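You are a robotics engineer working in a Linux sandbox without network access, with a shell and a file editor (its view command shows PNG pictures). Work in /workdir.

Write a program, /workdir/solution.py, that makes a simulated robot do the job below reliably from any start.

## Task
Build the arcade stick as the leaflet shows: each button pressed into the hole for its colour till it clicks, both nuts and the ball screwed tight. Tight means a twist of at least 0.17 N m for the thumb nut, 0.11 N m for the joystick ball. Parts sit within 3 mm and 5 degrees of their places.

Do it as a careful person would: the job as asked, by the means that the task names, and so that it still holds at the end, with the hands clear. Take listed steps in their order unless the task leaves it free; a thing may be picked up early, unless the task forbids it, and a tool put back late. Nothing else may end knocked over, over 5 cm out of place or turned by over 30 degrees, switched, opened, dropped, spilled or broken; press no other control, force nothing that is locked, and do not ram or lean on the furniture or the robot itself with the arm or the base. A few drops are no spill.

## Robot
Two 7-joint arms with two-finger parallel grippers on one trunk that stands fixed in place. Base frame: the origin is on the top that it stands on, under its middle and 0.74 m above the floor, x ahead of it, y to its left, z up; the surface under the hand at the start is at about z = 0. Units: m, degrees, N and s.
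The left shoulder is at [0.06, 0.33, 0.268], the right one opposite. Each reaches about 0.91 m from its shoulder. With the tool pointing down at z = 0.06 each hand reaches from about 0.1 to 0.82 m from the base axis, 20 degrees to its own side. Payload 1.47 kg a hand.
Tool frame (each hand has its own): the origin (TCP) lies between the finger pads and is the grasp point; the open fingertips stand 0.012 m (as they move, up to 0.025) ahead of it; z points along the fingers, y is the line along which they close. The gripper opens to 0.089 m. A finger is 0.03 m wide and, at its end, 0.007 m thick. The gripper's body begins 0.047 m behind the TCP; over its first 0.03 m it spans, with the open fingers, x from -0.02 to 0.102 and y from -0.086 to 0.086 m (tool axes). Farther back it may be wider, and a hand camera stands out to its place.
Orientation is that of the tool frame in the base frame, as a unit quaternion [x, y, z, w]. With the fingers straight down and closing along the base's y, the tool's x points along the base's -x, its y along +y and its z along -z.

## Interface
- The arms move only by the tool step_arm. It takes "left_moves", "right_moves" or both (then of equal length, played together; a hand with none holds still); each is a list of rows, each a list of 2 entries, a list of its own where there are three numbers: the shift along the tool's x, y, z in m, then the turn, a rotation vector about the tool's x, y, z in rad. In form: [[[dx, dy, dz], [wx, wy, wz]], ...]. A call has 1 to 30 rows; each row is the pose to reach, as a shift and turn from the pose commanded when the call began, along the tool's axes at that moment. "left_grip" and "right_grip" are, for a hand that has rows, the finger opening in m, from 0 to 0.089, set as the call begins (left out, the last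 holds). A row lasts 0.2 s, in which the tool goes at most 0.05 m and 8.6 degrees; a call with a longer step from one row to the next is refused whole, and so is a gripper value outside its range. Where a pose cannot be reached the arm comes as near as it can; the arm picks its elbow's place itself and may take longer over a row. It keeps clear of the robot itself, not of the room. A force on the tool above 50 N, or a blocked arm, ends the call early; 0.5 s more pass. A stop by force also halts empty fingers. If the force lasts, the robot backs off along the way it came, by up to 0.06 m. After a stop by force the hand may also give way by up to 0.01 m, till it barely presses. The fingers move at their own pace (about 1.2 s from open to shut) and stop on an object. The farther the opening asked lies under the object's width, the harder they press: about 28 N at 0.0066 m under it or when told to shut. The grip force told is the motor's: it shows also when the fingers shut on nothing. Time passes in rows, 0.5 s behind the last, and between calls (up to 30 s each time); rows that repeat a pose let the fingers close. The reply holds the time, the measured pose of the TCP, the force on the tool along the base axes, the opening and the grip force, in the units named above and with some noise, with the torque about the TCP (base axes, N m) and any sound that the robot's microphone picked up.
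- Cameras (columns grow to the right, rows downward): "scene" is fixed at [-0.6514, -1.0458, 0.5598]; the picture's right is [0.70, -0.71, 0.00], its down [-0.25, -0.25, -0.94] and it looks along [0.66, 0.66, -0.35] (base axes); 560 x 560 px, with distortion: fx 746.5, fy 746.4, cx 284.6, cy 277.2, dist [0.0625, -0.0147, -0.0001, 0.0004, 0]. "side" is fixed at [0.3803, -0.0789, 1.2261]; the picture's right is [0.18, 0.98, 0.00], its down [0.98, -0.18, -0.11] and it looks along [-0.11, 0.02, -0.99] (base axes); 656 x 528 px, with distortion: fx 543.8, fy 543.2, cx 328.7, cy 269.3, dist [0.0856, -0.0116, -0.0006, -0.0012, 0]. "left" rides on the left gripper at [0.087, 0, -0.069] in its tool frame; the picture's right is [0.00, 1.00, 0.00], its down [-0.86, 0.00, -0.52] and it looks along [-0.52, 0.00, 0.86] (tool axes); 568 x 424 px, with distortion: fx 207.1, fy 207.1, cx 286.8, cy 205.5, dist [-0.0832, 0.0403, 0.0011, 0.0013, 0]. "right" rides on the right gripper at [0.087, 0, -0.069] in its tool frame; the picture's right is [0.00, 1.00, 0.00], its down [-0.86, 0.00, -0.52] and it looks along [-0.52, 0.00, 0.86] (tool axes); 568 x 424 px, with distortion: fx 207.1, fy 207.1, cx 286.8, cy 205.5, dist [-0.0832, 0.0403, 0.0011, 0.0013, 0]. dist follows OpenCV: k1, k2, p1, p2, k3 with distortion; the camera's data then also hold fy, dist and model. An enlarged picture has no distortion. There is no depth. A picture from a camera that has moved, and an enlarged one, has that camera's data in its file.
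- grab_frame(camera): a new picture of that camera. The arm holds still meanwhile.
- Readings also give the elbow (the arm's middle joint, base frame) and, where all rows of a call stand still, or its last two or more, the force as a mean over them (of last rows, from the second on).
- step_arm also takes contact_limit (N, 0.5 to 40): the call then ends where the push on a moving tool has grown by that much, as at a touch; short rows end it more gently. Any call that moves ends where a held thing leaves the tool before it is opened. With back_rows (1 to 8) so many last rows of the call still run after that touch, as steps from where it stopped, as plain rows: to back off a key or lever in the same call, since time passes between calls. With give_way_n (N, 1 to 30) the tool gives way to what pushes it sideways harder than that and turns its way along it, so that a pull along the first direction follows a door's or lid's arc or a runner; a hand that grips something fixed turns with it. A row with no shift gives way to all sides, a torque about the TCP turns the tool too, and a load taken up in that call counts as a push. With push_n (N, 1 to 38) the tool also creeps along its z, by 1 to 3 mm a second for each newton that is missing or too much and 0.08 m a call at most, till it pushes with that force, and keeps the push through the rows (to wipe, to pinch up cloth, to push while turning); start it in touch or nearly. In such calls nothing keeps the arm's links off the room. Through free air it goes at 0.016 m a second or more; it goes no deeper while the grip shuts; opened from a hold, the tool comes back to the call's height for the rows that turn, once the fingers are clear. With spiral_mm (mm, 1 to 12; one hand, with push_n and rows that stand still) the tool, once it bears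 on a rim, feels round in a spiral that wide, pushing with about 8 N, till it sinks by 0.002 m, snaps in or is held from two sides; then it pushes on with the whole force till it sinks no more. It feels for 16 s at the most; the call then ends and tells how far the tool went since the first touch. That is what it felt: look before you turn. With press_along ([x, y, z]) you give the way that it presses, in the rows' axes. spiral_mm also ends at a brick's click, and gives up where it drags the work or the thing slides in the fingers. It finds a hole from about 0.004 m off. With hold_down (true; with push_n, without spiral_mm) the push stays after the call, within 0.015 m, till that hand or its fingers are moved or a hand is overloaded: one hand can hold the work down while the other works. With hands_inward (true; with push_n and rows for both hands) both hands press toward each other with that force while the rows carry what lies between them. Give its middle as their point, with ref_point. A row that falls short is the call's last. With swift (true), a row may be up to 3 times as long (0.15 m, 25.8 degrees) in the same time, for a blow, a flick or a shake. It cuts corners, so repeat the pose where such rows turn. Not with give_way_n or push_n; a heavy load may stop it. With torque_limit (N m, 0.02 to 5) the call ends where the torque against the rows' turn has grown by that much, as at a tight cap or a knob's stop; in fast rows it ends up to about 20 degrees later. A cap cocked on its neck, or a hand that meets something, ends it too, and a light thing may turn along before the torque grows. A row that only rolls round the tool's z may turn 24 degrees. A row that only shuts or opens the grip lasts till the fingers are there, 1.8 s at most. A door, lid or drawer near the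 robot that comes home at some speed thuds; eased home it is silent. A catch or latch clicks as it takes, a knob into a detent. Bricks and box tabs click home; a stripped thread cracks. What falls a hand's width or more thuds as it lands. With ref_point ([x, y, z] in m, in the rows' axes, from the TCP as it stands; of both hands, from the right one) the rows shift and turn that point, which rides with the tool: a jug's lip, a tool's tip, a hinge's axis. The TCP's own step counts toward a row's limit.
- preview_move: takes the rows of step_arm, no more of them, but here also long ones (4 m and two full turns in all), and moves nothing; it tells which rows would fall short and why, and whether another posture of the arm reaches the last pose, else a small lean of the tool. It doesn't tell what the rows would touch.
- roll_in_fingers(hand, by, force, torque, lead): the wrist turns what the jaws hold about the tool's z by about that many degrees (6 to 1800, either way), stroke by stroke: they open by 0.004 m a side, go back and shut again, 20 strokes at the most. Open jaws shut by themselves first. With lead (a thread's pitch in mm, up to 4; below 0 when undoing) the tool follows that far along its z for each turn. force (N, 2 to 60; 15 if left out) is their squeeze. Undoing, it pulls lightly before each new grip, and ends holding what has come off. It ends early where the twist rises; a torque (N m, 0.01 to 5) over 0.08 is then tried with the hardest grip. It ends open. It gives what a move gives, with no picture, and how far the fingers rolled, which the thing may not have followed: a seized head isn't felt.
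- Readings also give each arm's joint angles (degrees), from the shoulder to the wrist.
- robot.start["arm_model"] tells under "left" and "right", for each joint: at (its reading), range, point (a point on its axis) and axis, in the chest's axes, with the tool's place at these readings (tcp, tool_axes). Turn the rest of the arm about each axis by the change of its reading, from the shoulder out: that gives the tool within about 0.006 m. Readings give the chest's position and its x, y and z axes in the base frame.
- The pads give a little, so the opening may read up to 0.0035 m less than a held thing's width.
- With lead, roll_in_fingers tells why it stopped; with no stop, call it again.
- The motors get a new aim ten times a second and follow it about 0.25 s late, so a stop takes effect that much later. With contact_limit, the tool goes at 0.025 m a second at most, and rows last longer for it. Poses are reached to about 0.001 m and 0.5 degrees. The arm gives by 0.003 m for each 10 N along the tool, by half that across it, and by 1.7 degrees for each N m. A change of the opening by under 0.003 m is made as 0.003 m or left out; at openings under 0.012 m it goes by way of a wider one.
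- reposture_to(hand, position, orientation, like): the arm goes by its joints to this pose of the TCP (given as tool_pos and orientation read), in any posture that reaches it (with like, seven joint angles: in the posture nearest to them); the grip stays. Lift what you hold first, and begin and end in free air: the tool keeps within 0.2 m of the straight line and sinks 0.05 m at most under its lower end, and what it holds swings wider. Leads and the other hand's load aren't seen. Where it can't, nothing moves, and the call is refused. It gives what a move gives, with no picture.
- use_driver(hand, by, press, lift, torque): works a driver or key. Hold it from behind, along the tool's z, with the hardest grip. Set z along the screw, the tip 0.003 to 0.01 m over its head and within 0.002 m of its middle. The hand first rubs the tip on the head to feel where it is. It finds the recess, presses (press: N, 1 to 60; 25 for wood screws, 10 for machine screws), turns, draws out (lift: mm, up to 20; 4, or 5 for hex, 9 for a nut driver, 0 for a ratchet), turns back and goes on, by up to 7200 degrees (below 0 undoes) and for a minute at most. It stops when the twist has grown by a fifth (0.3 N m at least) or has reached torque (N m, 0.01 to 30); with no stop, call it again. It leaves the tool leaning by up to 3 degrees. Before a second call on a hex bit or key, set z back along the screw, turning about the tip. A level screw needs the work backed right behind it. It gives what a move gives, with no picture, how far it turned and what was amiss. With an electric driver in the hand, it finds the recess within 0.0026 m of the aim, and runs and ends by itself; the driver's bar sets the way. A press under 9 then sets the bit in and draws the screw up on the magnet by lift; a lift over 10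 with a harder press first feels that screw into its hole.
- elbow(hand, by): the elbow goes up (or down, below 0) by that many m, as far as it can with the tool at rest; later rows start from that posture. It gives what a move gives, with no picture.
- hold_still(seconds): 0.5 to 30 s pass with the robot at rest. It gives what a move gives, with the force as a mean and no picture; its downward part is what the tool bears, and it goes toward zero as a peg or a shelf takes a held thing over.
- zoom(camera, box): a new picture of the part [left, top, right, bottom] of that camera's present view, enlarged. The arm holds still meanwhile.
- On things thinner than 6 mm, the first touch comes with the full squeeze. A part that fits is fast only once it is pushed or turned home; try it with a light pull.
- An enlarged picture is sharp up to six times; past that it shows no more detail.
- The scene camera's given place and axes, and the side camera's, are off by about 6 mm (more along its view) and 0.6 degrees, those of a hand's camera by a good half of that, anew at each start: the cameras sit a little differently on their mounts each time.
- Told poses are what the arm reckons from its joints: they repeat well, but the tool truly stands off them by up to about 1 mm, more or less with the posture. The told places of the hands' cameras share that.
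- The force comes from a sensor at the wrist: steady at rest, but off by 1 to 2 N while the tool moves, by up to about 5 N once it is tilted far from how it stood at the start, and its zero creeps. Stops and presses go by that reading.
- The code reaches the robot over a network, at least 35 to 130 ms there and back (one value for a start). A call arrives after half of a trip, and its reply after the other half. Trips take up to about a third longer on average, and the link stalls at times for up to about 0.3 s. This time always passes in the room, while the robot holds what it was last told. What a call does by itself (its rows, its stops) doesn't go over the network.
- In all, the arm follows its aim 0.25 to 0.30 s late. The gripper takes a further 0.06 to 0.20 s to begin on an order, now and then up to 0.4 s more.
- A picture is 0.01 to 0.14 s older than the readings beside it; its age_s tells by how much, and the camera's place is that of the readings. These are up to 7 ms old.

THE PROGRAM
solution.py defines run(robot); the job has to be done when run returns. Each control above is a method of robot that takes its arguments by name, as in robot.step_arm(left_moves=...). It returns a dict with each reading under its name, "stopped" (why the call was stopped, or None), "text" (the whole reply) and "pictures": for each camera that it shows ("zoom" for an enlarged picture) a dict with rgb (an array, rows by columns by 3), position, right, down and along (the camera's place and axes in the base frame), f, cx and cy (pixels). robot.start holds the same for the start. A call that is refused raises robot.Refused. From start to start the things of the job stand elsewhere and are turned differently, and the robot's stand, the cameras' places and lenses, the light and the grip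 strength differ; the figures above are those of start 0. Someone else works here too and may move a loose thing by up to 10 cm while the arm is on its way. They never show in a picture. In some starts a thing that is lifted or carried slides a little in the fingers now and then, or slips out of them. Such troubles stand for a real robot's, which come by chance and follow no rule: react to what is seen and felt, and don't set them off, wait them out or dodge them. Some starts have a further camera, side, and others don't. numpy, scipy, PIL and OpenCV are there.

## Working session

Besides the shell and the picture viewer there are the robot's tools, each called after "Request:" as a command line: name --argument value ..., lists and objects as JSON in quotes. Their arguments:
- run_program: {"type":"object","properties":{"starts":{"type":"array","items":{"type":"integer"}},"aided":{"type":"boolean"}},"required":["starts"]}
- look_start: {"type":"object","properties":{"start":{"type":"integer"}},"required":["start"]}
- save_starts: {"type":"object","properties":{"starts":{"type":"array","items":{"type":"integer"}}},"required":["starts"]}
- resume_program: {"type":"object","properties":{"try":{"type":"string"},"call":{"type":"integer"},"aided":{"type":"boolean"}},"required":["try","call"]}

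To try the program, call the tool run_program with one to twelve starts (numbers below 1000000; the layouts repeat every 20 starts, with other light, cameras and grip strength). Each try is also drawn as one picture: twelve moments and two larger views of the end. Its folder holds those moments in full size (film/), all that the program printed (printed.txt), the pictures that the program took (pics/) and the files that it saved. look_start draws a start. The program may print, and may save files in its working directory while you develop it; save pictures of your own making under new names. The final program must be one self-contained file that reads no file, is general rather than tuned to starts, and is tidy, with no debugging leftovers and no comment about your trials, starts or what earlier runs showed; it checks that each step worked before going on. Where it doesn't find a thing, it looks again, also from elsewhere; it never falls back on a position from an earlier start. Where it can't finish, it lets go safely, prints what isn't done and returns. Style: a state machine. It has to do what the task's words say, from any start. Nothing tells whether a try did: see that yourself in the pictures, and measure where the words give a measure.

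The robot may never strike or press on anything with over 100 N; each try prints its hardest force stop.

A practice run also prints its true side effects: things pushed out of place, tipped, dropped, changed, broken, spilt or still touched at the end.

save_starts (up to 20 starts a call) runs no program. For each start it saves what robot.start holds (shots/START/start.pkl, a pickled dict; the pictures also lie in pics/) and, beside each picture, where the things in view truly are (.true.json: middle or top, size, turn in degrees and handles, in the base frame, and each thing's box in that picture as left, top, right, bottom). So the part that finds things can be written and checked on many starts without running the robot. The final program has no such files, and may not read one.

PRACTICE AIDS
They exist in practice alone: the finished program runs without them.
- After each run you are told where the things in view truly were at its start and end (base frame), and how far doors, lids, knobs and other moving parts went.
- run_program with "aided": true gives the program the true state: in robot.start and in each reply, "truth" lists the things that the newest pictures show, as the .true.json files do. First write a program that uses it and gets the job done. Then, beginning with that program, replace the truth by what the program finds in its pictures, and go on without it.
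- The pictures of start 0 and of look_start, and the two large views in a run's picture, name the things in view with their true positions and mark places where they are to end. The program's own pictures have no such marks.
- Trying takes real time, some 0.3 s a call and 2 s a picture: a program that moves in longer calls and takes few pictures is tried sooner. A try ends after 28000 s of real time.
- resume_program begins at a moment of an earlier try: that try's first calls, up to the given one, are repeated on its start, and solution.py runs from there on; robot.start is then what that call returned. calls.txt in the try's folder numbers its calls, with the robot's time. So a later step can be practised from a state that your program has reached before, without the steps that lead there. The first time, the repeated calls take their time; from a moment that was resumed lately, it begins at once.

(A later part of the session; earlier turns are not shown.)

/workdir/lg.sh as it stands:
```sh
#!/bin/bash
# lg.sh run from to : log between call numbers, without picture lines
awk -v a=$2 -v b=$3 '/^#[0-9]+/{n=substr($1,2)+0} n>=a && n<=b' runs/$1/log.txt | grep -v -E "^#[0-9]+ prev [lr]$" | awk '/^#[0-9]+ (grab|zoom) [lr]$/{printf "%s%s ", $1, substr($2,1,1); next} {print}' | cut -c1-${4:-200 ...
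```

Request:
resume_program --try "runs/057_start170" --call 851 --aided true

```text
start 170: the program ran to its end; ended at 1960 s after 446 calls; force stops 2, the hardest at 50 N; side effects: none; picture: runs/059_start170/film.png
truly, at the start (base frame, m): circuit board middle [0.399, 0.414, 0.015], turned 0.0 degrees; joystick unit middle [0.409, 0.209, 0.039], turned 52.0 degrees; button panel middle [0.193, 0.525, 0.026], turned -92.0 degrees; shaft sleeve middle [0.466, -0.099, 0.015], turned 93.0 degrees; dust washer middle [0.382, -0.167, 0.019], turned -90.0 degrees; thumb nut middle [0.463, 0.102, 0.007], turned -178.0 degrees; thumb nut middle [0.313, 0.005, 0.007], turned -131.0 degrees; orange arcade button middle [0.236, -0.24, 0.015], turned -59.0 degrees; teal arcade button middle [0.22, -0.008, 0.015], turned 148.0 degrees; white arcade button middle [0.105, -0.155, 0.015], turned -49.0 degrees; purple arcade button middle [0.51, -0.244, 0.015], turned 16.0 degrees; teal arcade button middle [0.154, -0.025, 0.015], turned 177.0 degrees; purple arcade button middle [0.027, -0.228, 0.015], turned -110.0 degrees; orange arcade button middle [0.068, 0.104, 0.015], turned 61.0 degrees; white arcade button middle [0.089, 0.218, 0.015], turned 4.0 degrees; start button middle [0.41, 0.113, 0.015], turned -174.0 degrees
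truly, at the end (base frame, m): button panel middle [0.241, 0.201, 0.048], turned -90.0 degrees; shaft sleeve middle [0.233, 0.286, 0.06], turned 86.0 degrees; dust washer middle [0.278, -0.062, 0.001], turned -136.0 degrees; thumb nut middle [0.179, 0.078, 0.057], turned -38.0 degrees; thumb nut middle [0.302, 0.323, 0.057], turned -24.0 degrees; orange arcade button middle [0.224, 0.139, 0.058], turned -49.0 degrees; teal arcade button middle [0.206, 0.216, 0.046], turned 178.0 degrees; white arcade button middle [0.261, 0.14, 0.047], turned -57.0 degrees; purple arcade button middle [0.255, 0.102, 0.046], turned 91.0 degrees; teal arcade button middle [0.261, 0.178, 0.046], turned -124.0 degrees; purple arcade button middle [0.219, 0.175, 0.058], turned -90.0 degrees; orange arcade button middle [0.246, 0.216, 0.047], turned 105.0 degrees; white arcade button middle [0.216, 0.099, 0.058], turned -86.0 degrees; start button middle [0.293, 0.236, 0.046], turned -128.0 degrees; joystick ball middle [0.379, -0.286, 0.017], turned -13.0 degrees; peg stand middle [0.381, -0.062, 0.012], turned -90.0 degrees
deep  z 21.4 F 0 -> 24.3 F 7 w 35.2/27 True True tips over middle -1.02 -1.12
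deep+ z 19.5 F 0 -> 24.3 F 11 w 35.2/27 True True tips over middle -0.82 -1.02
now   z 23.1 F -0 -> 24.4 F 2 w 35.2/28 True True tips over middle -1.12 -0.82
deep  z 21.2 F 3 -> 24.5 F 10 w 36.4/27 True True tips over middle -0.22 -1.12
deep+ z 20.6 F 3 -> 24.6 F 11 w 35.5/26 False False tips over middle 0.00 0.00
now   z 23.2 F -0 -> 24.5 F 3 w 35.2/28 True True tips over middle -0.62 -0.92
deep  z 21.2 F 4 -> 24.6 F 10 w 36.4/28 True False tips over middle -0.82 0.00
deep+ z 19.7 F -0 -> 24.5 F 13 w 36.0/28 True True tips over middle -0.82 -1.22
now   z 23.2 F -0 -> 24.7 F 3 w 35.5/28 True False tips over middle -0.92 0.00
deep  z 21.3 F 1 -> 24.5 F 8 w 36.4/28 True True tips over middle -0.82 -1.12
deep+ z 21.5 F 2 -> 24.3 F 12 w 35.2/28 False False tips over middle 0.00 0.00
now   z 23.5 F -0 -> 24.8 F 2 w 35.5/28 True False tips over middle -0.72 0.00
deep  z 21.5 F 0 -> 24.2 F 7 w 37.6/28 True True tips over middle -1.02 -0.82
deep+ z 19.5 F 0 -> 24.4 F 13 w 37.6/27 True True tips over middle -0.92 -0.52
now   z 23.5 F -0 -> 24.4 F 3 w 37.6/28 True False tips over middle -1.22 0.00
deep  z 21.2 F 4 -> 24.5 F 11 w 36.7/26 True True tips over middle -0.82 -1.22
deep+ z 20.1 F 1 -> 24.6 F 12 w 35.2/28 True True tips over middle -0.72 -1.22
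now   z 22.6 F -0 -> 24.5 F 3 w 35.2/28 True True tips over middle -0.92 -1.32
deep  z 21.1 F 4 -> 24.5 F 11 w 36.4/25 True False tips over middle -0.22 0.00
deep+ z 20.8 F 3 -> 24.7 F 2 w 35.2/27 True True tips over middle -1.32 -0.92
now   z 23.1 F 0 -> 24.6 F 3 w 35.2/28 True True tips over middle -1.42 -0.62
deep  z 21.4 F 3 -> 24.5 F 11 w 36.4/25 True False tips over middle -0.62 0.00
deep+ z 21.4 F 5 -> 24.5 F 14 w 37.2/26 True True tips over middle -0.92 -1.32
now   z 23.8 F 0 -> 24.5 F 4 w 37.2/28 True False tips over middle -1.22 0.00
deep  z 21.2 F 3 -> 24.6 F 13 w 37.2/28 True True tips over middle -0.62 -0.82
deep+ z 19.7 F 1 -> 24.5 F 13 w 37.2/28 True True tips over middle -0.62 -0.92
now   z 21.4 F 1 -> 24.8 F 9 w 35.5/28 True False tips over middle -1.12 0.00
calls 1297 time 1960s cpu 4s hues ['orange', 'teal', 'grey', 'purple', 'teal', 'purple', 'orange', 'grey']
```

```bash
cd /workdir; ./lg.sh 058_start170 905 925 170; echo; ./lg.sh 058_start170 960 968 200; echo; grep -B2 -E "left the tool|limit at" runs/059_start170/log.txt | cut -c1-170 | head -70
```

```text
#905 1448s step l lim=12 p 250.9,-53.7,31.3 q 58,14,6,138,-3,29,-129 F -1,-1,-0 w 36.0/28 
#907 1450s step l  p 251.2,-53.7,31.5 q 56,14,7,137,-4,29,-128 F -1,-0,-0 w 36.0/28 
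#908 1452s hold r seconds=1 p 220.3,-674.2,329.8 q -66,-19,0,120,0,80,-0 F 0,0,-1 w 43.7/0 
#909 1454s step l  p 251.1,-53.8,31.2 q 54,14,9,138,-4,29,-128 F -1,-1,-0 w 36.0/28 
#910 1456s hold r seconds=1 p 220.3,-674.2,329.8 q -66,-19,0,120,0,80,-0 F 0,0,-1 w 43.7/0 
#911 1457s step l  p 250.7,-43.5,31.8 q 55,12,8,139,-4,29,-135 F -0,-1,-0 w 0.0/22 stopped in row 7 (left hand): the held thing left the tool
#912 1459s hold r seconds=1 p 220.3,-674.2,329.8 q -66,-19,0,120,0,80,-0 F 0,0,-1 w 43.7/0 
#913 1461s step l grip=0.05 p 250.8,-43.6,31.6 q 55,12,8,139,-4,28,-135 F -0,-0,-0 w 49.9/0 
#914 1462s step l  p 250.4,-43.5,70.0 q 54,6,9,139,-2,35,-137 F -0,-1,-0 w 49.9/0 
#916z >>  fit HOOK washer [250.6 -30.6   0.3] yaw -15.0 tilt 0.0 moved [1.4 0.8 0.3] sup 0.97 n 72
#917 1464s step l grip=0.046 p 250.5,-43.6,70.1 q 54,6,9,139,-2,35,-137 F -0,-1,-0 w 46.0/0 
#918 1465s step l  p 250.6,-30.2,32.9 q 54,10,8,142,-3,27,-130 F -0,-1,-0 w 46.0/0 
#919 1466s step l lim=4 p 250.5,-30.7,23.2 q 54,12,8,142,-4,26,-130 F -1,-1,0 w 46.0/0 stopped in row 2 (left hand): TOUCH
#920 1468s step l grip=0.035 p 250.9,-31.6,24.4 q 54,12,8,142,-4,26,-130 F -1,-0,3 w 37.6/17 
#921 1469s step l lim=12 p 250.5,-31.1,31.6 q 53,10,8,142,-3,27,-130 F -0,-1,-0 w 33.1/0 stopped in row 2 (left hand): the held thing left the tool
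#922 1470s step l grip=0.05 p 250.4,-31.0,31.4 q 53,11,8,142,-3,27,-130 F -0,-1,-0 w 49.6/0 
#923 1472s step l  p 250.0,-31.3,70.0 q 53,4,10,142,-1,34,-132 F -1,-1,-0 w 49.6/0 
#925z >>  fit HOOK washer [250.4 -33.5   0.4] yaw 2.0 tilt 0.0 moved [1.4 0.5 0.4] sup 0.99 n 73

#960 1516s hold r seconds=1 p 220.3,-674.2,329.8 q -66,-19,0,120,0,80,-0 F 0,0,-1 w 43.7/0 
#961 1519s step l  p 251.2,-41.7,27.9 q 47,13,15,140,-7,27,-110 F -0,-1,-0 w 36.7/26 
#962 1520s hold r seconds=1 p 220.3,-674.2,329.8 q -66,-19,0,120,0,80,-0 F 0,0,-1 w 43.7/0 
#963 1523s step l  p 251.1,-41.4,28.3 q 49,13,13,140,-6,27,-111 F -0,-1,-0 w 36.7/26 
#964 1524s hold r seconds=1 p 220.3,-674.2,329.8 q -66,-19,0,120,0,80,-0 F 0,1,-1 w 43.7/0 
#966 1526s step l lim=3 p 251.9,-42.9,27.1 q 48,13,14,140,-6,26,-111 F -0,-2,2 w 21.1/2 stopped in row 1 (left hand): the force on the tool passed its limit at 57 N (the readings are from after the st
#967 1528s step l grip=0.05 p 252.0,-42.5,27.3 q 48,13,14,140,-6,27,-111 F -0,-1,-0 w 49.9/0 
#968 1529s step l  p 251.3,-41.5,67.9 q 47,6,15,140,-3,34,-113 F -0,-1,-0 w 49.9/0 

#932 1484s step l lim=6 p 241.2,-69.0,20.6 q 52,17,13,136,-8,28,-127 F -1,-2,3 w 60.7/1 stopped in row 2 (left hand): TOUCH
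#933 1486s step l grip=0.0 p 242.0,-68.3,24.6 q 51,16,14,136,-8,28,-127 F -2,2,11 w 35.5/26 
#934 1488s step l lim=12 p 241.6,-67.0,27.7 q 51,16,14,136,-8,29,-127 F -1,-0,-1 w 20.8/1 stopped in row 2 (left hand): the held thing left the tool
--
#997 1569s step l  p 243.4,-50.1,31.1 q 41,14,22,139,-11,29,-119 F -0,-1,-1 w 35.5/28 
#998 1571s hold r seconds=1 p 220.3,-674.3,329.8 q -65,-19,0,120,0,80,-0 F 0,1,-1 w 43.7/0 
#999 1572s step l  p 267.8,-44.5,32.1 q 38,14,22,138,-11,29,-125 F -0,-1,-0 w 0.0/23 stopped in row 2 (left hand): the held thing left the tool
--
#1015 1594s step l  p 242.6,-56.9,29.2 q 38,15,26,138,-14,29,-110 F -0,-1,-0 w 36.4/28 
#1016 1596s hold r seconds=1 p 220.3,-674.3,329.8 q -65,-19,0,120,0,80,-0 F 0,1,-1 w 43.7/0 
#1018 1596s step l lim=3 p 242.5,-57.0,28.1 q 38,16,26,138,-14,29,-110 F -0,-1,-0 w 0.0/23 stopped in row 1 (left hand): the held thing left the tool
--
#1025 1604s step l lim=6 p 241.6,-48.5,21.5 q 37,16,26,139,-15,28,-109 F -1,-2,2 w 57.6/2 stopped in row 2 (left hand): TOUCH
#1026 1606s step l grip=0.0 p 242.1,-48.7,24.3 q 37,15,26,139,-14,28,-109 F -2,0,12 w 35.2/28 
#1027 1608s step l lim=12 p 240.2,-46.8,26.6 q 36,14,26,140,-14,28,-110 F -0,-1,-0 w 0.0/21 stopped in row 2 (left hand): the held thing left the tool
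--
#1054 1642s step l  p 242.1,-43.1,29.4 q 31,14,31,140,-15,28,-102 F -1,-1,-1 w 37.6/28 
#1055 1643s hold r seconds=1 p 220.3,-674.3,329.8 q -65,-19,0,120,0,80,-0 F 0,1,-1 w 43.7/0 
#1057 1644s step l lim=3 p 241.8,-42.4,24.5 q 31,15,31,140,-16,28,-102 F -1,-1,-0 w 37.6/28 stopped in row 1 (left hand): the force on the tool passed its limit at 50 N (
--
#1088 1684s step l  p 240.0,-41.4,30.9 q 26,14,37,140,-18,29,-99 F -0,-1,-0 w 37.6/28 
#1089 1685s hold r seconds=1 p 220.3,-674.3,329.8 q -65,-19,0,120,0,80,-0 F 0,0,-1 w 43.7/0 
#1090 1687s step l  p 240.7,-36.4,31.4 q 23,14,39,141,-18,29,-103 F -1,-1,-1 w 0.0/22 stopped in row 7 (left hand): the held thing left the tool
--
#1106 1709s step l  p 237.6,-36.6,28.1 q 22,15,40,142,-20,28,-91 F -0,-1,-0 w 36.7/26 
#1107 1711s hold r seconds=1 p 220.3,-674.3,329.8 q -65,-19,0,120,0,80,-0 F 0,0,-1 w 43.7/0 
#1109 1712s step l lim=3 p 238.5,-38.7,27.2 q 23,15,39,141,-20,28,-91 F -1,-1,-1 w 0.0/23 stopped in row 1 (left hand): the held thing left the tool
--
#1158 1776s step l  p 237.9,-49.4,27.8 q 20,18,43,139,-24,30,-80 F -0,-1,-0 w 36.4/24 
#1159 1778s hold r seconds=1 p 220.3,-674.3,329.8 q -65,-19,0,120,0,80,-0 F 0,0,-1 w 43.7/0 
#1160 1778s step l  p 264.8,-46.2,27.8 q 18,19,42,137,-25,31,-85 F -1,-1,-0 w 21.6/2 stopped in row 3 (left hand): the held thing left the tool
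--
#1167 1786s step l  p 251.8,-54.8,28.5 q 19,20,42,136,-25,32,-81 F -1,-1,-0 w 66.5/0 
#1168 1788s step l lim=6 p 253.0,-56.2,20.8 q 21,21,41,136,-27,31,-80 F -1,-1,3 w 60.4/0 stopped in row 2 (left hand): TOUCH
#1169 1790s step l grip=0.0 p 252.8,-56.3,24.7 q 20,20,41,136,-27,31,-81 F -1,-0,2 w 35.2/27 stopped in row 1 (left hand): the held thing left the tool
--
#1208 1840s step l  p 253.4,-55.8,27.7 q 19,20,43,136,-26,31,-74 F -0,-1,-1 w 36.0/25 
#1209 1841s hold r seconds=1 p 220.3,-674.2,329.8 q -65,-19,0,120,0,80,-0 F 0,0,-1 w 43.7/0 
#1210 1843s step l  p 252.9,-48.2,28.8 q 16,19,44,138,-27,31,-79 F -1,-1,0 w 9.2/1 stopped in row 8 (left hand): the held thing left the tool
--
#1242 1885s step l  p 255.5,-39.4,31.5 q 14,18,46,139,-25,31,-75 F -0,-1,0 w 37.2/28 
#1243 1887s hold r seconds=1 p 220.3,-674.3,329.8 q -65,-19,0,120,0,80,-0 F 0,0,-1 w 43.7/0 
#1244 1889s step l  p 255.4,-32.2,32.0 q 12,17,48,140,-25,31,-80 F -0,-1,-0 w 0.0/23 stopped in row 8 (left hand): the held thing left the tool
--
#1278 1936s step l  p 255.8,-18.6,27.3 q 10,16,48,143,-25,29,-70 F -0,-1,-0 w 37.2/28 
#1279 1937s hold r seconds=1 p 220.3,-674.3,329.8 q -65,-19,0,120,0,80,-0 F 0,0,-1 w 43.7/0 
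#1281 1938s step l lim=3 p 256.3,-20.4,26.9 q 11,16,47,142,-26,29,-70 F 0,-1,3 w 0.0/22 stopped in row 1 (left hand): the force on the tool passed its limit at 50 N (the 
```

```bash
cd /workdir && wc -l src/*.py
```

```text
   488 src/s1_geom.py
   276 src/s2_models.py
   268 src/s3_arm.py
   299 src/s4_see.py
   112 src/s5_scene.py
   277 src/s6_plan.py
   203 src/s7_pilot.py
   558 src/s8_job.py
  2481 total
```

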